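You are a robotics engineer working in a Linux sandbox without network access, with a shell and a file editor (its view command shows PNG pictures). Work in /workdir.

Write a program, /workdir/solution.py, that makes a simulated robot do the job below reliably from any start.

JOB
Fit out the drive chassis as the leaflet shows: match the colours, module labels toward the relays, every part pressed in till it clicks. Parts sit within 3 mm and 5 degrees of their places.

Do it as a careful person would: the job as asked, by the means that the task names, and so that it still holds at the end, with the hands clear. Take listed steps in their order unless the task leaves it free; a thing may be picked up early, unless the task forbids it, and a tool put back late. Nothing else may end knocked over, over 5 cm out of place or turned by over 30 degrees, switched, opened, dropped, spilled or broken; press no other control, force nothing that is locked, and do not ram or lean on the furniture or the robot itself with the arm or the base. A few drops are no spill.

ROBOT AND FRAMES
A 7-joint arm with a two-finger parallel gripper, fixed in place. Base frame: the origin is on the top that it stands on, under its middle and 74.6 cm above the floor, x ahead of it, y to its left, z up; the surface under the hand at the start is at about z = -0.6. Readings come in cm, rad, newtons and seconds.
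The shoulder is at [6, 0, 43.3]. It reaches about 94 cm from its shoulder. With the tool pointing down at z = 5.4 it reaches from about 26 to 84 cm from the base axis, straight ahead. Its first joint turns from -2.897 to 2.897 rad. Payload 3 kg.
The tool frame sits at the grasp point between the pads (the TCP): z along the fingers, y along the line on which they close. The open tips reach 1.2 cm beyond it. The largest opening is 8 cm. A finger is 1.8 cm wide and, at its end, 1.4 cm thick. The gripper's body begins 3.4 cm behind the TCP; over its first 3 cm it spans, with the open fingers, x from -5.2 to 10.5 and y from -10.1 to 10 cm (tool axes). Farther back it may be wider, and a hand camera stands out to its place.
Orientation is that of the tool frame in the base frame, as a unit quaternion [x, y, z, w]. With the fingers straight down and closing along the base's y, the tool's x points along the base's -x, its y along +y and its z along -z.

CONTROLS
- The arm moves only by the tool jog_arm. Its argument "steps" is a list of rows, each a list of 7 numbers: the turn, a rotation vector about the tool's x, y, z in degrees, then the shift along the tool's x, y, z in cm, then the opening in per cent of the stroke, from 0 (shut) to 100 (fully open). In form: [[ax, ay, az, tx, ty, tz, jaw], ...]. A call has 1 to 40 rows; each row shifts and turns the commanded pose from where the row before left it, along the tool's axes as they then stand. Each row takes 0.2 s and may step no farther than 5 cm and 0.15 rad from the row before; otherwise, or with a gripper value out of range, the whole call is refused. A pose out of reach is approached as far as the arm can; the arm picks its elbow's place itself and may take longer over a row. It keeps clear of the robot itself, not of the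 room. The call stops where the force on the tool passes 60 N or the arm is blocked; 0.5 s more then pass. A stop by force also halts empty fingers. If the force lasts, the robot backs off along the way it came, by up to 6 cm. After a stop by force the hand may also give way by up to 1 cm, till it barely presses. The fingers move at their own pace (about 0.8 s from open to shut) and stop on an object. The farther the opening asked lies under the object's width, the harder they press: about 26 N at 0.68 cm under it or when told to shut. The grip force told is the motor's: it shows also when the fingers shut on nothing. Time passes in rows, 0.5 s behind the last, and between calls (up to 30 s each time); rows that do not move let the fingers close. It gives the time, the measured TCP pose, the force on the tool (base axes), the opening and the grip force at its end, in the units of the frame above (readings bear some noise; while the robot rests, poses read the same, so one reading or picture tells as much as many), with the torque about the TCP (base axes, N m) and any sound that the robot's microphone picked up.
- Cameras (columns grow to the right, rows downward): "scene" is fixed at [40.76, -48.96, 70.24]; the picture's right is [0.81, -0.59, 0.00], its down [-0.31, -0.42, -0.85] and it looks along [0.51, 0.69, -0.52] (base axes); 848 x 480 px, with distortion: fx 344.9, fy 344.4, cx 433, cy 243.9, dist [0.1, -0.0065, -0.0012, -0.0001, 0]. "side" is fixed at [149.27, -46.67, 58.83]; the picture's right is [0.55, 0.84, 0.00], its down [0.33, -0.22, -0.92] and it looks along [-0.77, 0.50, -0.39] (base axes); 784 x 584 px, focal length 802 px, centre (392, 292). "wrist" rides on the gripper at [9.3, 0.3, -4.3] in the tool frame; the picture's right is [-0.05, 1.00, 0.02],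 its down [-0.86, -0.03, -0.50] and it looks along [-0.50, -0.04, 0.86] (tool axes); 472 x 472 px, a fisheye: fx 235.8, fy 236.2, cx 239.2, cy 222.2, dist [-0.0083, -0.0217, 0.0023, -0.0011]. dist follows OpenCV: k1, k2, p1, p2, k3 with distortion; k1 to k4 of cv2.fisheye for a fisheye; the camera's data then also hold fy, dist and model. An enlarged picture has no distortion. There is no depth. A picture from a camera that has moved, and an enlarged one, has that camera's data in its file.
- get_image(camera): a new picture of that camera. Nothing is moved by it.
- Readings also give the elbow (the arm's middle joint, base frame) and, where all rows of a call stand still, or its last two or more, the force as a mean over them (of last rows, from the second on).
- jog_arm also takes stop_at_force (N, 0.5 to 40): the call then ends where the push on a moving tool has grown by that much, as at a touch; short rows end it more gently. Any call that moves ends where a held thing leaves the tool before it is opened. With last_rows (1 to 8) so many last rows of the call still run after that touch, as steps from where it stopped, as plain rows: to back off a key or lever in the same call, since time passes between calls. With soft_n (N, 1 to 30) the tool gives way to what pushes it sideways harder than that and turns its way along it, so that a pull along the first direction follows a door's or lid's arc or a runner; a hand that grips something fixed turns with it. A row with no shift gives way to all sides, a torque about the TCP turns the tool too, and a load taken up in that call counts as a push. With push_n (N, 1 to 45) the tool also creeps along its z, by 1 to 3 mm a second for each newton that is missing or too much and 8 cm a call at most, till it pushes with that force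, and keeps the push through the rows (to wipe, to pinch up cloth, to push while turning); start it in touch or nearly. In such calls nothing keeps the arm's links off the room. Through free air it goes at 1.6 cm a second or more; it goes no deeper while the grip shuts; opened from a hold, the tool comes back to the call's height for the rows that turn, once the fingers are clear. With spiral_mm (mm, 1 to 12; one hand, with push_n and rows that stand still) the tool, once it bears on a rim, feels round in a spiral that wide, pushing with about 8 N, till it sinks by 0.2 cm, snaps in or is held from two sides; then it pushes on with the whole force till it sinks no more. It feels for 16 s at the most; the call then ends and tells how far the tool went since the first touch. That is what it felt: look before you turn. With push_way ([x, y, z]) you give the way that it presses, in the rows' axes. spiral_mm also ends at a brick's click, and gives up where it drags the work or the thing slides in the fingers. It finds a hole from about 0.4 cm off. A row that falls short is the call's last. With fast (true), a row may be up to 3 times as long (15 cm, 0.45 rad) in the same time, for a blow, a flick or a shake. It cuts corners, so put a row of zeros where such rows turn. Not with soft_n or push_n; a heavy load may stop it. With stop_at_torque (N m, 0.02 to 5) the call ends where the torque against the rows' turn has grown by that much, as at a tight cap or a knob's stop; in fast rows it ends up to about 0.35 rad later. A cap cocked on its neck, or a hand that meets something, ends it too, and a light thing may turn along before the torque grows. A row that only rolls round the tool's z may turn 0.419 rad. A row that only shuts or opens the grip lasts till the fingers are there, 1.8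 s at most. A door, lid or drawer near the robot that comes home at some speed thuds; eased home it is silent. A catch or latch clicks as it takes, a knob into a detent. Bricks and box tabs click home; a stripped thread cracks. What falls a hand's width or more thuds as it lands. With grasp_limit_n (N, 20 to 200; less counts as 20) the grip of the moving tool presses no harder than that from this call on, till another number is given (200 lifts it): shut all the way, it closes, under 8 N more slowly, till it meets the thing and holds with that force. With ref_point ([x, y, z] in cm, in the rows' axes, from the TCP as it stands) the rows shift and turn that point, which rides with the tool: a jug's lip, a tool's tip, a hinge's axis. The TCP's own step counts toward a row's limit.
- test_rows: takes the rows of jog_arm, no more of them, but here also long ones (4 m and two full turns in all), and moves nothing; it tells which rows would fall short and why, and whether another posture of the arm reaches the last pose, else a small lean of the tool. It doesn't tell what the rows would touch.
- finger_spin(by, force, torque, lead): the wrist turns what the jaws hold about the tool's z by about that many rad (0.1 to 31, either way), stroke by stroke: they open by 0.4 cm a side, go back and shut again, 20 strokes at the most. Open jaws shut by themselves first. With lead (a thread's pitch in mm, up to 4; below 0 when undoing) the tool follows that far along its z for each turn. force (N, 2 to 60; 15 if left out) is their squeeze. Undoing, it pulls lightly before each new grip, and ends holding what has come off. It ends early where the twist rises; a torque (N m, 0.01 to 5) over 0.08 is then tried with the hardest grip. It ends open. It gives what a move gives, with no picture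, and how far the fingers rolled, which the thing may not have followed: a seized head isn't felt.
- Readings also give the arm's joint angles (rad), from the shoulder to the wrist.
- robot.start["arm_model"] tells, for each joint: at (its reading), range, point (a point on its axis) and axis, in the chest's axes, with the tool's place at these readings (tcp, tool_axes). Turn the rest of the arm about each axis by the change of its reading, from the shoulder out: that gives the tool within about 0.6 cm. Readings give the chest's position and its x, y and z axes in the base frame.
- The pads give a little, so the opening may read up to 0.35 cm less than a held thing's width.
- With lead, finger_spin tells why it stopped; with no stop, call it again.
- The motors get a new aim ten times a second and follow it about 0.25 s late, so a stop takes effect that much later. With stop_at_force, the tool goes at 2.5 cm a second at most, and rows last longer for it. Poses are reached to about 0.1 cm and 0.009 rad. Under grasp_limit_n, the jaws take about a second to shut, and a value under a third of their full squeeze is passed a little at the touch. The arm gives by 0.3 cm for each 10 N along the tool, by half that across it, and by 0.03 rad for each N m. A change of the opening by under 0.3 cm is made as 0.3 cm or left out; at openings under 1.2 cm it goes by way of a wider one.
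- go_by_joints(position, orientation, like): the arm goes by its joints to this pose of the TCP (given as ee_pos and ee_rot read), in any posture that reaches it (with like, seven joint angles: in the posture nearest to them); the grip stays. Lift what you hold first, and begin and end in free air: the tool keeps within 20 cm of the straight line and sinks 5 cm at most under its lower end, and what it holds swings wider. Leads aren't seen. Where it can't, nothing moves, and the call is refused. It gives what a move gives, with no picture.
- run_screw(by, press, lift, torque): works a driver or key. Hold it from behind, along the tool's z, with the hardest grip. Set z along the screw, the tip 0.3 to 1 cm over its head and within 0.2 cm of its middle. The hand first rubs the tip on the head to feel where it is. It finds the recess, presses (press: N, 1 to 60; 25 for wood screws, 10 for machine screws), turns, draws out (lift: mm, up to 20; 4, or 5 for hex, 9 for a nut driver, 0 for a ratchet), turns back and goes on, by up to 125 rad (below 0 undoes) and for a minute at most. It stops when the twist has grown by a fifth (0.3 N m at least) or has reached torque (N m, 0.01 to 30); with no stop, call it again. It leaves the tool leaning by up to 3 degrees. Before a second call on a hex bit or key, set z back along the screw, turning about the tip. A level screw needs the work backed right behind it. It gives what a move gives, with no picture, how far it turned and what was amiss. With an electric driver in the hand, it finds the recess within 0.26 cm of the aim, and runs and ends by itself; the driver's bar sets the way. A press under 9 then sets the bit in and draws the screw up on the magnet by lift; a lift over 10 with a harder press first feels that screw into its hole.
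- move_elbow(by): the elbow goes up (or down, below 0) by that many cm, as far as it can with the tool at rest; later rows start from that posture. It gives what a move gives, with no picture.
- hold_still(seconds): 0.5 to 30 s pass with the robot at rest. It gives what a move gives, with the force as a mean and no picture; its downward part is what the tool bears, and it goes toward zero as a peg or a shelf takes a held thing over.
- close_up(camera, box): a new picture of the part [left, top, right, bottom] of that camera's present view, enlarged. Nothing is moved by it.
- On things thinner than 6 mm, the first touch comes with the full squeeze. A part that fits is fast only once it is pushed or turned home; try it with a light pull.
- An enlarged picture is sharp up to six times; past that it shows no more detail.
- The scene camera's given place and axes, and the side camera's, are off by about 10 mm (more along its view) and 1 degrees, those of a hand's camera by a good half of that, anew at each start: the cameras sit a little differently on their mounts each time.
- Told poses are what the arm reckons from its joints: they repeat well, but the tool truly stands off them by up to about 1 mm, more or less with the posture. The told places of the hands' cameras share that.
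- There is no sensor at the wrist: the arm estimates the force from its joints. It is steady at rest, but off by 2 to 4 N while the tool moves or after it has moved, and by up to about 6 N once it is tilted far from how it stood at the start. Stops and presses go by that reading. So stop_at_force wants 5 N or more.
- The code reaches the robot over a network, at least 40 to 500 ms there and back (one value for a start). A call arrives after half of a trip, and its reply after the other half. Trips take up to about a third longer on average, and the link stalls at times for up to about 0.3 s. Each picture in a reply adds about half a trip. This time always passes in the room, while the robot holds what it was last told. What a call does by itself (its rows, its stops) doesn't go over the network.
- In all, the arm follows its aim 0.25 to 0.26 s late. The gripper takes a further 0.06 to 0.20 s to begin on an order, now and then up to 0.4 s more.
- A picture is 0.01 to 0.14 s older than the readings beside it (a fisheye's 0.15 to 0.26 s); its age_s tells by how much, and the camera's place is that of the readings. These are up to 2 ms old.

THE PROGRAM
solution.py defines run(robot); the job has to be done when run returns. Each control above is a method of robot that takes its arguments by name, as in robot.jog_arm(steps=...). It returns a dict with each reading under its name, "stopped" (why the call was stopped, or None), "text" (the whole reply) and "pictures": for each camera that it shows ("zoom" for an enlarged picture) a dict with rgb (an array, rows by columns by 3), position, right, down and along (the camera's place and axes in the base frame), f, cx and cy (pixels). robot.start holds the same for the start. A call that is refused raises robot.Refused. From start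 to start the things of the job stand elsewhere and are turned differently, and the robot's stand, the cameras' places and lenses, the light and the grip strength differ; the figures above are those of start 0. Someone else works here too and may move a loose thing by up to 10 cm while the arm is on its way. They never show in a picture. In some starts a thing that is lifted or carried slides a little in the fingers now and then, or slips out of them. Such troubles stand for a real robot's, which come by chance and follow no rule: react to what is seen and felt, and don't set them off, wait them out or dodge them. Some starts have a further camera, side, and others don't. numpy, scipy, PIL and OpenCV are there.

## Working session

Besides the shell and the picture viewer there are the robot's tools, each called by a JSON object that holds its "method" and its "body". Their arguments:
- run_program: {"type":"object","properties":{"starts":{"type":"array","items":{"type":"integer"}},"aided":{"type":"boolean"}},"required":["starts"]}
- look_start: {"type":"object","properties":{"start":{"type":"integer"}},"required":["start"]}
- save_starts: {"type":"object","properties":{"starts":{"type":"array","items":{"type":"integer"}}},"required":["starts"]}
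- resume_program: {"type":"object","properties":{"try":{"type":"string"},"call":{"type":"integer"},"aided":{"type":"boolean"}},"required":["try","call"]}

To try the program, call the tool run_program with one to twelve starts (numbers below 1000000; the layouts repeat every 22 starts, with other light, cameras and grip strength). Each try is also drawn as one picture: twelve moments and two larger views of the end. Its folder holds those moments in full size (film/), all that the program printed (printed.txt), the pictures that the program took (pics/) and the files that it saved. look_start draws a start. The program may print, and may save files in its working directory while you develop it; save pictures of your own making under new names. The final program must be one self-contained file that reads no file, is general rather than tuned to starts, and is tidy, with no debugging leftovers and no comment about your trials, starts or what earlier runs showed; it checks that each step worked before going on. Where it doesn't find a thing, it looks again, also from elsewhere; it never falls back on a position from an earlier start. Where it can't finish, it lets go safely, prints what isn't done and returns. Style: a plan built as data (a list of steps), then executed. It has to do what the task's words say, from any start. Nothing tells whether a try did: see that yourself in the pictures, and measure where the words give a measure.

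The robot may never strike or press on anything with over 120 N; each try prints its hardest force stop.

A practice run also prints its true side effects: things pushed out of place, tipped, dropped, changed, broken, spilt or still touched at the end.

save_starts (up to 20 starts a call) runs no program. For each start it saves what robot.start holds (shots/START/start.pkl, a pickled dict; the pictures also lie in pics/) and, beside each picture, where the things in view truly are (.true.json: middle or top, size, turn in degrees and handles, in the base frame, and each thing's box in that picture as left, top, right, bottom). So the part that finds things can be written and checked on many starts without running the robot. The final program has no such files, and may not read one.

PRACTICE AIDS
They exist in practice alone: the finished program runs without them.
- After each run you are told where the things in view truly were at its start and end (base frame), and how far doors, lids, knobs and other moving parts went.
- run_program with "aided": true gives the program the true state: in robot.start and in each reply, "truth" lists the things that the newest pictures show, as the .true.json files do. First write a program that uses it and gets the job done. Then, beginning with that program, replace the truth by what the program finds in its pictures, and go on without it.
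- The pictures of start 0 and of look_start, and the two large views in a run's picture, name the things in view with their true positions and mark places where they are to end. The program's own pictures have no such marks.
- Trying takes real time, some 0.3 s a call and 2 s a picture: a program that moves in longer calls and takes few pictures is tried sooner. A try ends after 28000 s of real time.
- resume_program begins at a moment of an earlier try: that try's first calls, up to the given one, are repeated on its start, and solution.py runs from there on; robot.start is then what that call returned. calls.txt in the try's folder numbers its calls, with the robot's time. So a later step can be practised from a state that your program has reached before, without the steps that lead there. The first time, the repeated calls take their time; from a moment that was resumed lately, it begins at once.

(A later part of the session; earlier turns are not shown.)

```bash
cd /workdir/dev; cat src/10_geometry.py src/20_shapes.py src/30_view.py
```

```text
"""Fits out the drive chassis: modules, terminal plugs, relays, fuses and the clock battery.

Everything is found with the wrist camera, by fitting box models to the edges in its pictures.
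Lengths are in cm, poses are 4 x 4 matrices in the base frame.
"""
import itertools
import re
from dataclasses import dataclass, replace
from functools import cache, partial

import cv2
import numpy as np
from scipy.optimize import least_squares
from scipy.sparse import csr_matrix
from scipy.spatial.transform import Rotation

X, Y, Z = np.eye(3)
DEG = np.pi / 180


# ---------------------------------------------------------------- geometry

def unit(v):
    return v / (np.linalg.norm(v, axis=-1, keepdims=True) + 1e-12)


def dot(a, b):
    return np.einsum("...i,...i->...", a, b)


def turn(vector):
    return Rotation.from_rotvec(vector).as_matrix()


def turn_vector(matrix):
    return Rotation.from_matrix(matrix).as_rotvec()


def pose(rotation=np.eye(3), at=(0, 0, 0)):
    batch = np.broadcast_shapes(np.shape(rotation)[:-2], np.shape(at)[:-1])
    T = np.zeros(batch + (4, 4))
    T[..., :3, :3], T[..., :3, 3], T[..., 3, 3] = rotation, at, 1
    return T


def inverse(T):
    return np.linalg.inv(T)


def shifted(T, by):
    return pose(at=by) @ T


def apply(T, points):
    return np.asarray(points) @ T[:3, :3].T + T[:3, 3]


def heading(angle):
    return np.array([np.cos(angle), np.sin(angle), 0.0])


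def with_up(up, yaws):
    """Orientations in which the part's direction up points up, turned by these degrees."""
    side = unit(np.cross(Y if abs(up[1]) < 0.9 else Z, up))
    return turn(np.outer(yaws, Z) * DEG) @ np.array([side, np.cross(up, side), up])


def gap(A, B):
    """Distance and angle in degrees between two poses."""
    return (np.linalg.norm(A[:3, 3] - B[:3, 3]),
            np.linalg.norm(turn_vector(A[:3, :3].T @ B[:3, :3])) / DEG)


class Boxes:
    """A set of solid boxes, each with a pose and half sizes."""

    def __init__(self, poses=(), halves=()):
        self.poses = np.reshape(poses, (-1, 4, 4))
        self.halves = np.reshape(halves, (-1, 3))

    def __add__(self, other):
        return Boxes(np.r_[self.poses, other.poses], np.r_[self.halves, other.halves])

    def __getitem__(self, chosen):
        return Boxes(self.poses[chosen], self.halves[chosen])

    def moved(self, T):
        return Boxes(T @ self.poses, self.halves)

    def grown(self, by):
        return Boxes(self.poses, np.maximum(self.halves + by, 0.01))

    def reach(self, way):
        """How far each box reaches in this direction."""
        return self.poses[:, :3, 3] @ way + dot(np.abs(way @ self.poses[:, :3, :3]), self.halves)

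    def distances(self, points):
        """Signed distance of each point from each box, as boxes by points."""
        local = (points[None] - self.poses[:, None, :3, 3]) @ self.poses[:, :3, :3]
        over = np.abs(local) - self.halves[:, None]
        outside = np.maximum(over, 0)
        return np.sqrt(dot(outside, outside)) + np.minimum(over.max(-1), 0)

    def near(self, point, radius):
        return self[self.distances(np.array([point]))[:, 0] < radius]

    def clearance(self, poses, halves, enough=3.0):
        """How far other boxes stay from these, by their separating axes; at most enough."""
        batch = poses.shape[:-2]
        poses, halves = poses.reshape(-1, 4, 4), np.broadcast_to(halves, batch + (3,)).reshape(-1, 3)
        room = np.full(len(poses), enough)
        reach = dot(np.abs(poses[:, :3, :3]), halves[:, None]) + enough
        for T, half in zip(self.poses, self.halves):
            apart = poses[:, :3, 3] - T[:3, 3]
            close = np.flatnonzero((np.abs(apart) < reach + np.abs(T[:3, :3]) @ half).all(1) & (room > -0.5))
            if not len(close):
                continue
            R, t, size = T[:3, :3].T @ poses[close, :3, :3], apart[close] @ T[:3, :3], halves[close]
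            A, i, j = np.abs(R), [1, 2, 0], [2, 0, 1]
            own = np.abs(t) - half - dot(A, size[:, None])
            other = np.abs((t[:, None] @ R)[:, 0]) - size - half @ A
            crossed = (np.abs(t[:, j, None] * R[:, i] - t[:, i, None] * R[:, j])
                       - half[i, None] * A[:, j] - half[j, None] * A[:, i]
                       - size[:, None, i] * A[:, :, j] - size[:, None, j] * A[:, :, i])
            crossed = np.where(A < 0.995, crossed / np.sqrt(np.maximum(1 - A ** 2, 1e-3)), -np.inf)
            room[close] = np.minimum(room[close], np.c_[own, other, crossed.reshape(-1, 9)].max(1))
        return room.reshape(batch)

    def first_hit(self, eye, rays):
        """Where each ray first enters a box, in multiples of its length."""
        hit = np.full(len(rays), np.inf)
        ways = unit(rays)
        for T, half in zip(self.poses, self.halves):
            to_box = T[:3, 3] - eye
            slack = to_box @ to_box - half @ half
            aimed = np.flatnonzero(ways @ to_box > (np.sqrt(slack) if slack > 0 else -np.inf))
            if len(aimed):
                pace = 1 / (T[:3, :3].T @ rays[aimed].T + 1e-12)
                middle, spread = (to_box @ T[:3, :3])[:, None] * pace, half[:, None] * np.abs(pace)
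                enter, leave = (middle - spread).max(0), (middle + spread).min(0)
                hit[aimed] = np.minimum(hit[aimed], np.where((enter < leave) & (enter > 0), enter, np.inf))
        return hit


class Shape:
    """A rigid model: solids, points along its edges and painted points on its faces.

    Extents are given at full size, as (low, high) or as a width about zero.
    """

    def __init__(self, scale, spacing):
        self.scale, self.spacing = scale, spacing
        self.solids = Boxes()
        self.lines = []
        self.skin = np.zeros((0, 6))
        self.paint = np.zeros(0, "U8")

    def bounds(self, *extents):
        spans = [(-e / 2, e / 2) if np.isscalar(e) else sorted(e) for e in extents]
        return self.scale * np.array(spans, float).T

    def line(self, a, b, normal, other, bevel=0.0, outline_only=False, fine=False):
        count = int(np.linalg.norm(b - a) / self.scale / self.spacing + 0.77) or 1
        for t in (np.arange(count) + 0.8) / (count + 0.6):
            self.lines.append([*(a + t * (b - a)), *unit(b - a), *normal, *other, bevel, outline_only, fine])

    def solid(self, x, y, z):
        low, high = self.bounds(x, y, z)
        self.solids += Boxes(pose(at=(low + high) / 2), (high - low) / 2)
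        return (low + high) / 2, (high - low) / 2

    def coat(self, points, normals, paint):
        self.skin = np.r_[self.skin, np.c_[points, np.broadcast_to(normals, np.shape(points))]]
        self.paint = np.r_[self.paint, [paint] * len(points)]

    def box(self, x, y, z, paint="", bevel=0.0, joined=()):
        """A solid box. Faces whose normals are listed in joined have no edges of their own."""
        middle, half = self.solid(x, y, z)
        faces = [n for n in (X, -X, Y, -Y, Z, -Z) if not any(n @ j > 0.5 for j in joined)]
        for n, m in itertools.combinations(faces, 2):
            if n @ m == 0:
                corner, along = middle + (n + m) * half, np.cross(n, m) * (half - bevel)
                self.line(corner - along, corner + along, n, m, bevel)
        for n in faces if paint else ():
            counts = np.where(n, 1, np.ceil(half / self.spacing / 1.5)).astype(int)
            grid = np.array(list(itertools.product(*[(2 * np.arange(c) + 1) / c - 1 for c in counts])))
            self.coat(middle + (grid + n) * half, n, paint)

    def patch(self, x, y, z, normal=Z, paint=""):
        """A rectangle on a face: a label, or the mouth of a hole."""
        low, high = self.bounds(x, y, z)
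        middle, half = (low + high) / 2, (high - low) / 2
        fine = np.median(half) < 0.15
        for n in (X, -X, Y, -Y, Z, -Z):
            if n @ normal == 0:
                along = np.cross(n, normal) * half
                self.line(middle + n * half - along, middle + n * half + along, normal, normal, fine=fine)
        self.paint[(np.abs(self.skin[:, :3] - middle) < half + 0.05).all(1)] = paint

    def ring(self, x, y, z, radius, normal=Z, height=0.0, paint=""):
        """A circular edge; with a height, also the wall of the drum behind it."""
        for angle in np.arange(24) * 15 * DEG:
            out, along = heading(angle), heading(angle + np.pi / 2)
            at = self.scale * (np.array([x, y, z]) + radius * out)
            self.lines.append([*at, *along, *normal, *out, 0, False, False])
            if height:
                wall = -self.scale * height * normal
                self.line(at, at + wall, heading(angle - 7.5 * DEG), heading(angle + 7.5 * DEG), 0, True)
                self.coat(at + np.outer((0.15, 0.5, 0.85), wall), out, paint)

    def done(self):
        self.lines = np.array(self.lines)
        self.fine = self.lines[:, 14] > 0
        centres = self.solids.poses[:, :3, 3]
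        self.low, self.high = (centres - self.solids.halves).min(0), (centres + self.solids.halves).max(0)
        return self

    def edges_from(self, eye, chosen=slice(None)):
        """Edge points as seen from eye (in the shape's frame), their directions and weights."""
        lines = self.lines[chosen]
        at, along, n, m = lines[:, 0:3], lines[:, 3:6], lines[:, 6:9], lines[:, 9:12]
        bevel, outline_only = lines[:, 12], lines[:, 13] > 0
        sight = unit(eye - at)
        front, back = np.maximum(dot(n, sight), dot(m, sight)), np.minimum(dot(n, sight), dot(m, sight))
        across = unit(np.cross(along, sight))
        across *= np.sign(dot(across, n + m))[:, None]
        bulge = np.where((back < 0)[:, None], across, unit(n + m))
        facing = np.where(outline_only, front > 0, np.clip(front / 0.2, 0, 1))
        weight = facing * np.where(back < 0, 1, np.where(outline_only, 0, np.where(bevel > 0.02, 0.3, 1)))
        return at + bevel[:, None] * (bulge - n - m), along, weight


def span(middle, width):
    return middle - width / 2, middle + width / 2


def level(at):
    return at, at


# ---------------------------------------------------------------- the things of the job

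BOARD_TOP, TRAY_TOP = 1.6, 2.0
MODULE_X, MODULE_Y = (-8.4, -2.8, 2.8, 8.4), 3.6
RELAY_X, FUSE_X, BATTERY_X, FRONT_Y = (-9.0, -4.8, -0.6), (3.2, 6.2), 9.6, -4.8
PLUG_ON_MODULE = (0, 1.3, 3.65)
MODULE_FOOT_Y, FUSE_SHOULDER = 0.8, 0.6
FOOT_LENGTH = {"module": 0.9, "plug": 0.8, "relay": 0.8, "fuse": 1.0, "battery": 1.05}
SLOPE_WHEN_LYING = {"fuse": 0.075, "relay": -0.017}
MODULE_LABELS = [(x, -0.9, 3.4) for x in MODULE_X]
FUSE_LABELS = [(x, -7.3, 2.2) for x in FUSE_X]
LABELS = MODULE_LABELS + FUSE_LABELS + [(x, -7.3, 2.0) for x in RELAY_X] + [(BATTERY_X, -7.3, 2.4)]
NARROW_SLOTS = ([(x, 7.0, 0.52, 2.53) for x in (-1.0, 3.5)]
                + [(x, y, 1.12, 2.53) for x, y in ((-6, -9), (0, -9), (6, -9), (0, -1.5))])
TRAY_SLOTS = {
    "module tray": [(x, y, 1.12, 3.73) for x in (-4.2, 4.2) for y in (-5.4, 7.0)],
    "plug tray": NARROW_SLOTS + [(x, y, 1.52, 2.13) for x, y in ((-6, -1.5), (6, -1.5), (-6, 7))],
}
LEAFLET_FACE = pose(turn(X * 60 * DEG), (0, 0, 0.5))
ROBOT_STAND = Boxes(pose(at=[(-4, 0, 3), (3, 0, 30)]), [(19.5, 22.5, 7.5), (10, 12, 22)])


def chassis_shape(scale):
    shape = Shape(scale, 0.4)
    shape.solid(24, 17.6, (0, 1.4))
    shape.box(23, 16.6, (1.4, BOARD_TOP), joined=[-Z])
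    for x, y, width in LABELS:
        shape.patch(span(x, width), span(y, 1.12), level(BOARD_TOP))
    for x in MODULE_X:
        shape.box(span(x, 2.2), span(MODULE_Y, 6.56), (BOARD_TOP, 2.6), joined=[-Z, Y, -Y])
        shape.patch(span(x, 1.26), span(MODULE_Y + MODULE_FOOT_Y, 3.84), level(2.6))
        for end in (-1, 1):
            lip, wall, back = MODULE_Y + end * np.array([2.6, 3.28, 3.6])
            shape.box(span(x, 3.32), (wall, back), (BOARD_TOP, 4.55), joined=[-Z, Z, -end * Y])
            for side in (-1, 1):
                shape.box(span(x + side * 1.51, 0.3), (lip, wall), (BOARD_TOP, 4.55),
                          joined=[-Z, Z, end * Y, -side * X])
    sockets = [(x, 2.4, 3.0, 1.66, 2.26, 2.48) for x in RELAY_X] + [(x, 1.4, 3.4, 0.65, 2.65, 2.68) for x in FUSE_X]
    for x, width, length, hole_width, hole_length, top in sockets:
        shape.box(span(x, width), span(FRONT_Y, length), (BOARD_TOP, top), joined=[-Z])
        shape.patch(span(x, hole_width), span(FRONT_Y, hole_length), level(top))
    shape.solid(span(BATTERY_X, 2.2), span(FRONT_Y, 2.2), (BOARD_TOP, 2.72))
    for radius in (0.91, 1.23):
        shape.ring(BATTERY_X, FRONT_Y, 2.72, radius)
    return shape.done()


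def tray_shape(scale, name):
    shape = Shape(scale, 0.4)
    shape.box(20, 26, (0, TRAY_TOP), joined=[-Z])
    for x, y, width, length in TRAY_SLOTS[name]:
        shape.patch(span(x, width), span(y, length), level(TRAY_TOP))
    return shape.done()


def leaflet_shape():
    shape = Shape(1.0, 1.0)
    corners = apply(LEAFLET_FACE, [(-21, 0, 0), (21, 0, 0), (21, 30, 0), (-21, 30, 0)])
    for a, b in zip(corners, np.roll(corners, 1, 0)):
        shape.line(a, b, LEAFLET_FACE[:3, 2], LEAFLET_FACE[:3, 2])
    shape.solids = Boxes(LEAFLET_FACE @ pose(at=(0, 15, -0.3)), (21, 15.3, 0.3))
    shape.solid(42, (0, 19.3), (0, 0.4))
    for height in (5, 10, 15, 20):
        shape.solid(30, (0.6 * height, 19.3), (0, height))
    return shape.done()


def part_shape(scale, kind):
    """Parts stand with z up, their thin side along x and a module's label toward -y."""
    shape = Shape(scale, 0.3 if kind == "module" else 0.15)

    def foot(width, y, low, high, paint):
        shape.box(width, y, (low + 0.18, high), paint, joined=[Z])
        shape.box(width - 0.2, (y[0] + 0.1, y[1] - 0.1), (low, low + 0.18), paint, joined=[Z])

    if kind == "module":
        shape.box(2.6, 6.4, (-2.2, 2.2), "body", 0.13, joined=[Z])
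        shape.box(2.6, (-3.2, -0.6), (2.2, 3.1), "body", 0.13, joined=[-Z, Y])
        shape.box(2.6, (-0.6, 3.2), (2.2, 3.1), "body", joined=[-Z, -Y])
        foot(1.0, span(MODULE_FOOT_Y, 3.6), -3.1, -2.2, "metal")
        shape.patch(1.26, span(1.3, 2.66), level(3.1), paint="mixed")
        shape.patch(2.1, (-2.7, -1.3), level(3.1), paint="mixed")
        shape.patch(2.1, level(-3.2), (0.75, 2.13), -Y, "mixed")
        for side, vent in itertools.product((-1, 1), range(-3, 4)):
            shape.patch(level(side * 1.31), span(0.6 * vent - 0.09, 0.22), (-1.0, 1.2), side * X, "mixed")
    elif kind == "plug":
        shape.box(1.6, 3.2, (-0.55, 1.35), "body", 0.12)
        foot(1.0, (-1.2, 1.2), -1.35, -0.55, "black")
    elif kind == "relay":
        shape.box(2.1, 2.7, (-0.7, 2.08), "body", 0.13, joined=[-Z])
        shape.box(2.2, 2.8, (-1.3, -0.7), "black", 0.1)
        foot(1.4, (-1.0, 1.0), -2.1, -1.3, "metal")
        shape.patch(0.82, 0.82, level(2.11), paint="mixed")
    elif kind == "fuse":
        shape.box(0.9, 2.9, (-0.6, 1.2), "body", 0.1, joined=[Z])
        shape.box(1.2, 3.0, (1.2, 1.6), "body", 0.1)
        foot(0.4, (-1.2, 1.2), -1.6, -0.6, "metal")
    else:
        for x, y, low in ((1.25, 1.25, -0.5), (1.25, 1.25, -1.6), (1.68, 0.6, -1.6), (0.6, 1.68, -1.6)):
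            shape.solid(x, y, (low, 1.7))
        shape.ring(0, 0, 1.54, 0.84, Z, 3.08, "body")
        shape.ring(0, 0, -1.54, 0.84, -Z)
        shape.ring(0, 0, 1.7, 0.28)
        for end in (Z, -Z):
            shape.coat(scale * (1.6 * end + 0.45 * np.array([X, -X, Y, -Y])), end, "metal")
    return shape.done()


@cache
def hand_boxes(opening):
    """Three boxes for each finger, two for the body, then what stands out of it; in the tool frame."""
    hand, inner = Shape(1.0, 1.0), opening / 2
    for side in (-1, 1):
        hand.solid(1.8, (side * inner, side * (inner + 1.4)), (-0.7, 1.2))
        hand.solids += Boxes(pose(turn(X * side * 30 * DEG), (0, side * (inner + 1.55), -1.35)), (0.9, 0.35, 1.18))
        hand.solid(2.1, (side * (inner + 1.1), side * (inner + 2.6)), (-3.4, -2.1))
    hand.solid(4.2, 20.2, (-5.5, -3.4))
    hand.solid(5.8, 20.2, (-12.5, -5.5))
    hand.solid((-5.25, -2.9), 3.1, (-8.0, -4.4))
    hand.solid(8.8, 8.8, (-27, -10.5))
    hand.solid((0, 9), (-9, 0), (-16, -11))
    camera = Boxes([pose(turn(Y * -34 * DEG), (9.25, 0, -6.4)), pose(turn(Y * -25 * DEG), (5.7, 0, -8.1))],
                   [(1.2, 1.25, 1.2), (3.3, 0.6, 0.6)])
    return hand.solids + camera


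# ---------------------------------------------------------------- pictures and edge fitting

class View:
    """A wrist picture with its lens, the camera's pose and the arm's posture."""

    def __init__(self, picture, joints):
        self.joints = joints
        self.rgb = np.ascontiguousarray(picture["rgb"])
        self.size = np.array(self.rgb.shape[1::-1])
        self.focal = np.array([picture["f"], picture.get("fy", picture["f"])])
        self.centre = np.array([picture["cx"], picture["cy"]]) - 0.5
        self.fisheye = picture["dist"] if picture.get("model") == "fisheye" else None
        axes = np.column_stack([picture["right"], picture["down"], picture["along"]])
        self.told = pose(Rotation.from_matrix(axes).as_matrix(), picture["position"])
        self.camera = self.told
        self.hand = Boxes()

    @property
    def eye(self):
        return self.camera[:3, 3]

    def bent(self, angle):
        return angle * np.polyval([*self.fisheye[::-1], 1], angle ** 2)

    def project(self, points):
        c = (points - self.eye) @ self.camera[:3, :3]
        if self.fisheye is None:
            factor = 1 / np.maximum(c[..., 2], 1e-3)
        else:
            radius = np.hypot(c[..., 0], c[..., 1]) + 1e-9
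            factor = self.bent(np.minimum(np.arctan2(radius, c[..., 2]), 1.3)) / radius
        return c[..., :2] * factor[..., None] * self.focal + self.centre

    def rays(self, pixels):
        flat = (pixels - self.centre) / self.focal
        if self.fisheye is not None:
            radius, angles = np.linalg.norm(flat, axis=-1, keepdims=True) + 1e-9, np.linspace(0, 1.3, 99)
            flat = flat * np.tan(np.interp(radius, self.bent(angles), angles)) / radius
        return unit(flat @ self.camera[:3, :2].T + self.camera[:3, 2])

    def shows(self, pixels, margin=1.0):
        off = pixels - self.size / 2 + 0.5
        if self.fisheye is not None:
            return np.linalg.norm(off, axis=-1) < 0.47 * self.size.min() - margin
        return (np.abs(off) < self.size / 2 - margin).all(-1)

    def resolution(self, point):
        """Pixels to the centimetre at that point."""
        return self.focal[0] / np.linalg.norm(point - self.eye)


def sample(image, pixels):
    """The image's values at these pixels, interpolated."""
    flat = pixels.reshape(-1, 2)
    grid = np.zeros((len(flat) // 1024 + 1, 1024, 2), np.float32)
    grid.reshape(-1, 2)[:len(flat)] = flat
    values = cv2.remap(image, grid, None, cv2.INTER_LINEAR, borderMode=cv2.BORDER_REPLICATE)
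    return values.reshape((-1,) + image.shape[2:])[:len(flat)].reshape(pixels.shape[:-1] + image.shape[2:])


@dataclass
class EdgeMatch:
    """Model edge points paired with the planes of sight through the picture's edges."""
    view: View
    index: np.ndarray
    points: np.ndarray
    planes: np.ndarray
    weight: np.ndarray
    strength: np.ndarray

    def misfit(self, T):
        return dot(apply(T, self.points) - self.view.eye, self.planes)

    def agreeing(self, T, reach):
        return (self.weight * self.strength)[np.abs(self.misfit(T)) < 0.8 * reach].sum()


def match_edges(shape, T, view, screens, reach):
    """Searches across each visible edge of the shape, up to reach cm, for an edge in the picture."""
    points, along, weight = shape.edges_from(apply(inverse(T), view.eye))
    world = apply(T, points)
    pixels = view.project(world)
    tangents = view.project(apply(T, points + 0.05 * along)) - pixels
    resolution = view.resolution(T[:3, 3])
    width = int(np.clip(reach * resolution, 2, 40)) + 2
    index = np.flatnonzero((weight > 0) & ~(shape.fine & (reach > 0.2)) & view.shows(pixels, width / 2 + 1)
                           & (np.linalg.norm(tangents, axis=1) > 0.015 * resolution))
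    screens = screens + view.hand + shape.solids.grown(-0.06).moved(T)
    index = index[screens.first_hit(view.eye, world[index] - view.eye) > 1]
    pixels, tangents = pixels[index], unit(tangents[index])
    normals = tangents[:, ::-1] * (1, -1)

    steps = np.arange(-width - 1, width + 2)
    probes = pixels[:, None] + steps[:, None] * normals[:, None]
    image = view.rgb.astype(np.float32)
    profile = sum(sample(image, probes + t * tangents[:, None]) for t in (-3, -1, 1, 3)) / 4
    slope = np.linalg.norm(profile[:, 2:] - profile[:, :-2], axis=2)
    left, mid, right = slope[:, :-2], slope[:, 1:-1], slope[:, 2:]
    merit = np.sqrt(mid) * (mid >= left) * (mid > right) * np.exp(-(steps[2:-2] / width) ** 2)
    best = merit.argmax(1)
    left, mid, right = (a[np.arange(len(best)), best] for a in (left, mid, right))
    offset = steps[2:-2][best] + np.clip(0.5 * (right - left) / (2 * mid - left - right + 1e-6), -0.5, 0.5)
    found = pixels + offset[:, None] * normals
    planes = unit(np.cross(view.rays(found - tangents), view.rays(found + tangents)))
    strength = np.clip((mid - 5) / 15, 0, 1) * (merit.max(1, initial=0) > 0)
    return EdgeMatch(view, index, points[index], planes, weight[index], strength)


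def robust(misfit, tolerance):
    return 1 / (1 + (misfit / tolerance) ** 2) ** 2


def nudged(T, step):
    """The pose turned about its own origin by step[:3] and shifted by step[3:6]."""
    return pose(turn(step[:3]) @ T[:3, :3], T[:3, 3] + step[3:6])


def hinged(axis, firmness):
    """The stiffness of a fit that shifts freely, and turns freely about the axis alone."""
    stiffness = np.diag([1, 1, 1, 0.3, 0.3, 0.3])
    stiffness[:3, :3] += firmness * (np.eye(3) - np.outer(axis, axis))
    return stiffness


FREE, LEVEL = hinged(Z, 0), hinged(Z, 1e7)


def fit_pose(shape, T, views, screens, reaches=(0.4, 0.25, 0.15, 0.1, 0.07), stiffness=FREE):
    """Moves the shape onto the pictures' edges. Gives its pose and the share of its edges that agree."""
    first, matches = T, []
    for reach in reaches:
        matches = [match_edges(shape, T, view, screens, reach) for view in views]
        points, planes = (np.concatenate([getattr(m, key) for m in matches]) for key in ("points", "planes"))
        trust = np.concatenate([m.weight * m.strength for m in matches])
        for _ in range(3):
            misfit = np.concatenate([m.misfit(T) for m in matches])
            J = np.c_[np.cross(points @ T[:3, :3].T, planes), planes]
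            weighted = J.T * trust * robust(misfit, 0.7 * reach)
            drift = np.r_[turn_vector(T[:3, :3] @ first[:3, :3].T), T[:3, 3] - first[:3, 3]]
            T = nudged(T, -np.linalg.solve(weighted @ J + stiffness, weighted @ misfit + stiffness @ drift))
    return T, sum(m.agreeing(T, reaches[-1]) for m in matches) / (sum(m.weight.sum() for m in matches) + 3)


def evidence(shape, T, views, screens):
    """The shape's edges that the views show, less those that they should show and don't."""
    matches = [match_edges(shape, T, view, screens, 0.07) for view in views]
    return sum(2 * m.agreeing(T, 0.07) - m.weight.sum() for m in matches)
```

```bash
cd /workdir/dev; cat src/40_arm.py src/60_parts.py
```

```text
# ---------------------------------------------------------------- the arm

STRAIGHTEST_ELBOW, FARTHEST_LEFT = 0.6, 1.95
GRIP_FORCE = 25


class Setback(Exception):
    """A step didn't go as planned; the scene has to be looked at again."""


class Refusal(Setback):
    """The robot turned a move down."""


class Kinematics:
    """Forward and inverse kinematics, for many postures at a time."""

    def __init__(self, start):
        model = start["arm_model"]
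        chest = pose(np.array(start["chest axes"]).T, start["chest position"])
        self.zero = np.array(model["at"])
        self.low, self.high = np.array(model["range"]).T
        self.points = apply(chest, model["point"])
        self.axes = unit(np.array(model["axis"]) @ chest[:3, :3].T)
        self.tool = chest @ pose(np.array(model["tool_axes"]).T, model["tcp"])
        self.shoulder = self.points[1]

    def forward(self, q):
        """Tool poses, and a point on each joint's axis and its direction."""
        T, points, axes = pose(at=np.zeros((len(q), 3))), [], []
        for point, axis, angle in zip(self.points, self.axes, (q - self.zero).T):
            points.append(T[:, :3, :3] @ point + T[:, :3, 3])
            axes.append(T[:, :3, :3] @ axis)
            K, angle = np.cross(np.eye(3), axis), angle[:, None, None]
            R = np.eye(3) + np.sin(angle) * K + (1 - np.cos(angle)) * (K @ K)
            T = T @ pose(R, point - R @ point)
        return T @ self.tool, np.stack(points, 1), np.stack(axes, 1)

    def jacobian(self, q):
        T, points, axes = self.forward(q)
        return T, np.concatenate([np.cross(axes, T[:, None, :3, 3] - points) / 30, axes], 2).transpose(0, 2, 1)

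    def crowding(self, q):
        """How far each joint is into the last 0.6 rad of its range, with a sign."""
        return np.maximum(q - self.high + 0.6, 0) + np.minimum(q - self.low - 0.6, 0)

    def solve(self, targets, q, easing=14):
        """Postures for the targets, from the seeds q, and which of them reach."""
        q = np.array(np.broadcast_to(q, (len(targets), 7)))
        low, high = self.low + 0.1, self.high - 0.1
        low[3], high[0] = STRAIGHTEST_ELBOW, FARTHEST_LEFT
        for step in range(easing + 10):
            T, J = self.jacobian(q)
            if step > easing:
                J *= ((low < q) & (q < high))[:, None]
            error = np.c_[(targets[:, :3, 3] - T[:, :3, 3]) / 30,
                          turn_vector(targets[:, :3, :3] @ T[:, :3, :3].transpose(0, 2, 1))]
            ease = -(q * (0, 0, 0.35, 0, 0.08, 0, 0) + self.crowding(q))[..., None] * (step < easing)
            Jt = J.transpose(0, 2, 1)
            damping = np.eye(6) * (3e-3 if step < easing else 5e-4)
            change = (Jt @ np.linalg.solve(J @ Jt + damping, error[..., None] - J @ ease) + ease)[..., 0]
            q = np.clip(q + change / np.maximum(1, np.abs(change).max(1, keepdims=True) / 0.6), low, high)
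        return q, np.linalg.norm(error, axis=1) < 3e-3

    def strain(self, q):
        """A cost for postures that are twisted, near a joint's end or nearly singular."""
        weakest = np.linalg.svd(self.jacobian(q)[1], compute_uv=False)[:, -1]
        return (0.6 * np.abs(q[:, 2]) + 0.3 * np.abs(q[:, 4]) + 5 * (self.crowding(q) ** 2).sum(1)
                + 8 * np.maximum(0.22 - weakest, 0))

    def seeds(self, targets):
        """Six postures to start from for each target."""
        way = targets[:, :3, 3] - 15 * targets[:, :3, 2] - self.shoulder
        wrists = [(0, 0.4), (0, -2.2), (1.3, -0.8), (1.3, -2.8), (-1.3, 1.2), (-1.3, -1.2)]
        q = np.array([[(0, 0.5, 0, 2.0, roll, 0.8, spin) for roll, spin in wrists]] * len(targets))
        q[:, :, 0] = np.arctan2(way[:, 1], way[:, 0])[:, None]
        return q

    def link_room(self, q, obstacles):
        """How far the elbow, forearm and wrist stay from the obstacles."""
        _, points, axes = self.forward(q)
        elbow, wrist, along, across = points[:, 3], points[:, 5], axes[:, 4], axes[:, 5]
        balls = [(elbow, 9.0), (wrist, 5.5), (wrist + 7.5 * across, 6.0), (wrist + 8 * across - 8 * along, 4.5),
                 (wrist + 5 * across - 16 * along, 5.0), (wrist - 23 * along, 6.5), (wrist - 32 * along, 7.0)]
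        return np.min([obstacles.distances(at).min(0) - radius for at, radius in balls], axis=0)

    def postures(self, targets, obstacles, near=None, lift=0.0):
        """The easiest posture for each target from which the tool can rise by lift, and its cost: infinite if none."""
        seeds = self.seeds(targets)
        count = seeds.shape[1]
        targets = np.repeat(targets, count, 0)
        q, reached = self.solve(targets, seeds.reshape(-1, 7))
        if lift and reached.any():
            reached[reached.copy()] = self.solve(shifted(targets[reached], lift * Z), q[reached], 3)[1]
        cost = self.strain(q) + (0 if near is None else 0.05 * np.abs(q - near).sum(1))
        cost = np.where(reached & (self.link_room(q, obstacles) > 1.0), cost, np.inf).reshape(-1, count)
        return q.reshape(-1, count, 7)[np.arange(len(cost)), cost.argmin(1)], cost.min(1)

    def halfway(self, a, b):
        """A posture between these two, at their mean height, with the line on which the fingers close level."""
        A, T, B = self.forward(np.linspace(a, b, 3))[0]
        levelling = np.arcsin(T[2, 1].clip(-1, 1)) * unit(np.cross(Z, T[:3, 1]))
        return self.solve(nudged(T, np.r_[levelling, ((A + B) / 2 - T)[2, 3] * Z])[None], (a + b) / 2, 0)[0][0]

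    def level_way(self, a, b, splits=3):
        """Postures that lead from a to b with that line kept nearly level."""
        slopes = np.abs(self.forward(np.linspace(a, b, 9))[0][:, 2, 1])
        if splits == 0 or slopes.max() < max(slopes[0], slopes[-1]) + 0.12:
            return [b]
        middle = self.halfway(a, b)
        return self.level_way(a, middle, splits - 1) + self.level_way(middle, b, splits - 1)


def room_for(boxes, tools, obstacles, enough=3.0):
    """The clearance of each box that rides on the tool, for each of the tool's poses."""
    return obstacles.clearance(tools[..., None, :, :] @ boxes.poses, boxes.halves, enough)


class Arm:
    """Moves the robot and takes its wrist pictures."""

    STROKE = 8.0

    def __init__(self, robot):
        self.robot = robot
        self.model = Kinematics(robot.start)
        self.opening = self.STROKE
        self.load = Boxes()
        self.clicked = False
        self.mount_error, self.joint_errors = np.eye(4), np.zeros(7)
        self.read(robot.start)
        self.aim = self.tool
        self.lens = View(robot.start["pictures"]["wrist"], self.joints)
        self.told_mount = inverse(self.tool) @ self.lens.told

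    @property
    def mount(self):
        return self.told_mount @ self.mount_error

    @property
    def holding(self):
        return self.opening == 0 and self.width > 0.3

    def deviation(self, q):
        """What turns a told pose into the true one, in this posture."""
        true, told = self.model.forward(np.array([q + self.joint_errors, q]))[0]
        return true @ inverse(told)

    def correct(self, views):
        for view in views:
            view.camera = self.deviation(view.joints) @ view.told @ self.mount_error

    def read(self, reply):
        self.joints = np.array(reply["joint angles"])
        self.tool = self.deviation(self.joints) @ pose(Rotation.from_quat(reply["ee_rot"]).as_matrix(), reply["ee_pos"])
        self.width = reply["grip_width"]
        self.force = np.array(reply["force"])

    def command(self, name, goal, **arguments):
        """Sends a moving call. Gives why it was stopped, if it was."""
        try:
            reply = getattr(self.robot, name)(**arguments)
        except self.robot.Refused as refusal:
            raise Refusal(f"a move was refused: {refusal}") from None
        self.read(reply)
        for sound in re.findall(r"\b(snap|click|pop)", " ".join(re.findall("heard:.*", reply["text"]))):
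            self.clicked = sound != "pop"
        self.aim = self.tool if reply["stopped"] or goal is None else goal
        return reply["stopped"]

    def jog(self, goal, pace=1.5, **options):
        """A straight move of the commanded pose, at pace cm a row."""
        spin, way = turn_vector(self.aim[:3, :3].T @ goal[:3, :3]), goal[:3, 3] - self.aim[:3, 3]
        count = min(40, int(max(np.linalg.norm(way) / pace, np.linalg.norm(spin) / 0.1)) + 1)
        rows = [[*(spin / count / DEG), *(way / count @ self.aim[:3, :3] @ turn(spin * i / count)),
                 100 * self.opening / self.STROKE] for i in range(count)]
        return self.command("jog_arm", goal, steps=np.array(rows).tolist(), **options)

    def glide(self, goal, pace, **options):
        """A straight move that isn't to be stopped."""
        if why := self.jog(goal, pace, **options):
            raise Setback(why)

    def grip(self, opening):
        self.opening = float(np.clip(opening, 0, self.STROKE))
        self.jog(self.aim, grasp_limit_n=GRIP_FORCE)

    def settle(self):
        self.command("hold_still", self.aim, seconds=0.5)

    def route(self, goal, q, obstacles):
        """Postures that lead to q clear of the obstacles, or None.

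        A part is carried level: should it come loose, it then drops clear instead of wedging and shooting out.
        """
        riders = hand_boxes(max(self.width, self.opening)) + self.load

        def room(postures):
            tools = self.model.forward(postures)[0]
            return np.minimum(room_for(riders, tools, obstacles).min(1), self.model.link_room(postures, obstacles))

        ends = np.array([self.joints, q])
        at_ends = room(ends)

        def clear(a, b):
            postures = np.linspace(a, b, int(np.abs(a - b).max() / 0.025) + 2)
            from_ends = np.abs(postures[:, None] - ends).max(2)
            return (room(postures) > np.minimum(1.5, (at_ends - 0.15 + 2 * from_ends).min(1))).all()

        def by_way_of(*stops):
            legs = zip((self.joints, *stops), (*stops, q))
            stops = [posture for a, b in legs for posture in (self.model.level_way(a, b) if self.holding else [b])]
            return stops if all(clear(a, b) for a, b in zip([self.joints] + stops, stops)) else None

        def raised(T, posture, height, outward):
            away = unit((T[:3, 3] - self.model.shoulder) * (1, 1, 0))
            found, reached = self.model.solve(shifted(T, Z * max(0, height - T[2, 3]) + outward * away)[None], posture, 3)
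            return found[0] if reached[0] else posture

        if way := by_way_of():
            return way
        top = max(self.tool[2, 3], goal[2, 3])
        for rise, outward in ((2, 0), (6, 0), (11, 0), (11, 8), (18, 5), (26, 5), (36, 5), (36, -6)):
            first, last = raised(self.tool, self.joints, top + rise, outward), raised(goal, q, top + rise, outward)
            middle = self.model.halfway(first, last)
            middle = raised(self.model.forward(middle[None])[0][0], middle, top + rise, outward)
            for stops in ([last], [first], [first, last], [first, middle, last]):
                if way := by_way_of(*stops):
                    return way
        return None

    def travel(self, goal, obstacles, q=None):
        """Goes by the joints to the goal. Tells whether there was a way."""
        if q is None:
            found, cost = self.model.postures(goal[None], obstacles, self.joints)
            if np.isinf(cost[0]) or room_for(hand_boxes(self.width) + self.load, goal, obstacles).min() < 1.0:
                return False
            q = found[0]
        stops = self.route(goal, q, obstacles)
        try:
            for posture in stops or ():
                self.swing(posture, goal if posture is q else None)
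        except Refusal:
            return False
        return stops is not None

    def swing(self, q, goal=None, longest=1.5):
        """A move by the joints, in legs short enough for the arm to take the direct way."""
        postures = np.linspace(self.joints, q, int(np.abs(q - self.joints).max() / longest) + 2)[1:]
        tools = self.model.forward(postures)[0]
        if goal is not None:
            tools[-1] = goal
        for T, posture in zip(tools, postures):
            told = inverse(self.deviation(posture)) @ T
            try:
                why = self.command("go_by_joints", T, position=told[:3, 3].tolist(), like=posture.tolist(),
                                   orientation=Rotation.from_matrix(told[:3, :3]).as_quat().tolist())
            except Refusal:
                if longest < 0.3:
                    raise
                why = self.swing(posture, T, longest / 2.5)
            if why:
                raise Setback(why)

    def develop(self, picture):
        view = View(picture, self.joints)
        self.correct([view])
        view.hand = hand_boxes(self.width + 0.4)[:7].moved(self.tool).grown(0.1)
        return view

    def wide_view(self):
        return self.develop(self.robot.get_image(camera="wrist")["pictures"]["wrist"])

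    def close_view(self, point, radius):
        """An enlarged picture of what lies within the radius of the point."""
        lens = self.lens
        lens.camera = self.tool @ self.mount
        half = max(30, lens.focal[0] * np.arctan2(radius, np.linalg.norm(point - lens.eye)))
        half = min(half, 0.55 * lens.focal[0])
        off = lens.project(point) - lens.centre
        while np.linalg.norm(np.abs(off) + half) > 0.92 * lens.focal[0]:
            off *= 0.95
        box = np.clip([lens.centre + off - half, lens.centre + off + half], 0, lens.size)
        reply = self.robot.close_up(camera="wrist", box=[int(v) for v in box.ravel()])
        return self.develop(reply["pictures"]["zoom"])

    def facing_down(self, point, yaw=0.0, pitch=0.0, roll=0.0):
        """Tool axes over the point; at zero degrees the camera is on the robot's side."""
        inward = turn(Z * yaw * DEG) @ unit((self.model.shoulder - point) * (1, 1, 0))
        return np.column_stack([inward, np.cross(inward, Z), -Z]) @ turn(X * roll * DEG) @ turn(Y * pitch * DEG)

    def with_camera_at(self, eye, axes):
        return pose(axes, eye - axes @ self.mount[:3, 3])


# ---------------------------------------------------------------- finding the parts

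TINTS = {
    "yellow": [(56, 0.35), (54, 0.55), (48, 0.75)],
    "orange": [(29, 0.37), (30, 0.55), (24, 0.75)],
    "red": [(357, 0.45), (2, 0.65), (5, 0.85)],
    "teal": [(187, 0.46), (186, 0.6), (185, 0.78)],
    "blue": [(225, 0.66), (225, 0.8)],
    "purple": [(250, 0.58)],
    "neutral": [(0, 0.0), (207, 0.11), (212, 0.24)],
}


def chroma(hue, saturation):
    return saturation * np.exp(1j * DEG * hue)


class Palette:
    """Tells the parts' colours from each other and from the mat and the trays, by hue and saturation."""

    def __init__(self, white, mat, tray):
        self.white = 255 * white / white.mean()
        self.tints = {name: [chroma(*tint) for tint in tints] for name, tints in TINTS.items()}
        self.tints.update(mat=[self.split(mat)[0]], tray=[self.split(tray)[0]])

    def split(self, rgb):
        hsv = cv2.cvtColor((rgb / self.white).astype(np.float32).reshape(-1, 1, 3), cv2.COLOR_RGB2HSV).reshape(rgb.shape)
        return chroma(hsv[..., 0], hsv[..., 1]), hsv[..., 2]

    def likeness(self, colour, rgb):
        """From 0 to 1, how much the pixels look like the colour."""
        if not rgb.size:
            return np.zeros(rgb.shape[:-1])
        tint, value = self.split(rgb)
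        away = {name: np.min([np.abs(tint - t) for t in tints], 0) for name, tints in self.tints.items()}
        own = away.pop(colour if colour in away else "neutral")
        darkest = {"white": 0.4, "grey": 0.2, "blue": 0.22}.get(colour, 0.15)
        return np.clip(0.5 + 10 * (np.min(list(away.values()), 0) - own), 0, 1) * np.clip(2 * value / darkest - 1.5, 0, 1)

    def fits(self, colour, rgb, shares):
        """From 0 to 1, how well a surface fits the colour. Where it mirrors the mat or a tray, it tells nothing."""
        mirrored = self.likeness("mat", rgb) + self.likeness("tray", rgb)
        return min(1, shares @ (2 * self.likeness(colour, rgb) + 0.7 * mirrored))


def body_colours(shape, T, views, screens):
    """What the views show on the shape's visible body, and each sample's share of it."""
    body = shape.skin[shape.paint == "body"]
    points, normals = apply(T, body[:, :3]), body[:, 3:] @ T[:3, :3].T
    screens, colours, weights = screens + shape.solids.grown(-0.06).moved(T), [], []
    for view in views:
        pixels = view.project(points)
        colours.append(sample(view.rgb, pixels))
        weights.append(dot(normals, unit(view.eye - points)).clip(0) * view.shows(pixels)
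                       * ((screens + view.hand).first_hit(view.eye, points - view.eye) > 1))
    return np.concatenate(colours), np.concatenate(weights) / (np.sum(weights) + 1)


def directions(count):
    """Unit vectors spread evenly over the sphere."""
    z, angle = np.linspace(1, -1, count), 2.39996 * np.arange(count)
    return np.c_[np.sqrt(1 - z ** 2) * np.cos(angle), np.sqrt(1 - z ** 2) * np.sin(angle), z]


def orientations(kind, resting):
    """Orientations to try: those on one of its faces, or all. Only a module has a front and a back."""
    ups = np.array([Z, -Z, X, Y, -X, -Y]) if resting else directions(110)
    ups = ups if kind == "module" else ups[ups[:, 0] + ups[:, 1] >= 0]
    return np.concatenate([with_up(up, np.arange(0, 360, 10 if resting else 15)) for up in ups])


ASPECTS = directions(150)


@cache
def aspects(shape):
    """For each direction of view, the weights of the shape's edge points and of its skin points."""
    inner, edges, skins = shape.solids.grown(-0.06), [], []
    for eye in 20 * ASPECTS:
        points, _, weight = shape.edges_from(eye)
        edges.append(~shape.fine * weight * (inner.first_hit(eye, points - eye) > 1))
        points, normals = shape.skin[:, :3], shape.skin[:, 3:]
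        skins.append(dot(normals, unit(eye - points)).clip(0) * (inner.first_hit(eye, points - eye) > 1))
    return np.array(edges), np.array(skins)


def votes(shape, turns, centre, offsets, view, likeness):
    """How well the view's edges and colours speak for the shape, as orientations by offsets from the centre."""
    cell, side = 1.3 * shape.spacing, 56
    sight, distance = unit(view.eye - centre), np.linalg.norm(view.eye - centre)
    axes = with_up(sight, [0])[0]
    ticks = (np.arange(side) - side // 2) * cell
    pixels = view.project(centre + ticks[None, :, None] * axes[0] + ticks[:, None, None] * axes[1])
    blur = 0.45 * cell * view.resolution(centre)
    laid = sample(cv2.GaussianBlur(view.rgb.astype(np.float32), (0, 0), blur), pixels)
    edges = doubled_edges(laid)
    layers = cv2.GaussianBlur(np.dstack([edges.real, edges.imag, 2 * likeness(laid) - 1]).astype(np.float32), (0, 0), 0.6)

    def cells(points):
        at = np.round(points[..., :2] * distance / (distance - points[..., 2:]) / cell).astype(int)
        return 3 * (at[..., 1] * side + at[..., 0])

    seen, count = axes @ turns, layers.size
    edge_weight, skin_weight = (weights[(seen[:, 2] @ ASPECTS.T).argmax(1)] for weights in aspects(shape))
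    row, line = np.nonzero(edge_weight[:, ::2])
    at, along = (dot(seen[row], shape.lines[2 * line, None, k:k + 3]) for k in (0, 3))
    tangent = along[:, 0] + 1j * along[:, 1]
    doubled = edge_weight[row, 2 * line] * tangent ** 2 / (np.abs(tangent) + 1e-6)
    skin_weight = skin_weight * np.select([shape.paint == "body", shape.paint == "black"], [1, -0.5])
    skin_row, spot = np.nonzero(skin_weight)
    columns = np.r_[cells(at), cells(at) + 1, cells(dot(seen[skin_row], shape.skin[spot, None, :3])) + 2]
    used, columns = np.unique(columns, return_inverse=True)
    templates = csr_matrix((np.r_[doubled.real, doubled.imag, skin_weight[skin_row, spot]].astype(np.float32),
                            (np.r_[row, row, skin_row], columns)), (len(turns), len(used)))
    shifts, back = np.unique(cells(offsets @ axes.T), return_inverse=True)
    return (templates @ layers.ravel()[(used[:, None] + shifts + 3 * (side + 1) * (side // 2)) % count])[:, back]


def rough_poses(shape, turns, centre, views, likeness, count):
    """The best few of these orientations, each at its best place near the centre."""
    offsets = 1.5 * shape.spacing * (np.indices((17, 17, 17)).reshape(3, -1).T - 8)
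    offsets = offsets[np.linalg.norm(offsets, axis=1) < 13 * shape.spacing]
    score = sum(votes(shape, turns, centre, offsets, view, likeness) for view in views)
    best, found = score.max(1), []
    for _ in range(count):
        i = best.argmax()
        found.append(pose(turns[i], centre + offsets[score[i].argmax()]))
        best[dot(turns, turns[i]).sum(1) > 1 + 2 * np.cos(28 * DEG)] = -np.inf
    return found
```

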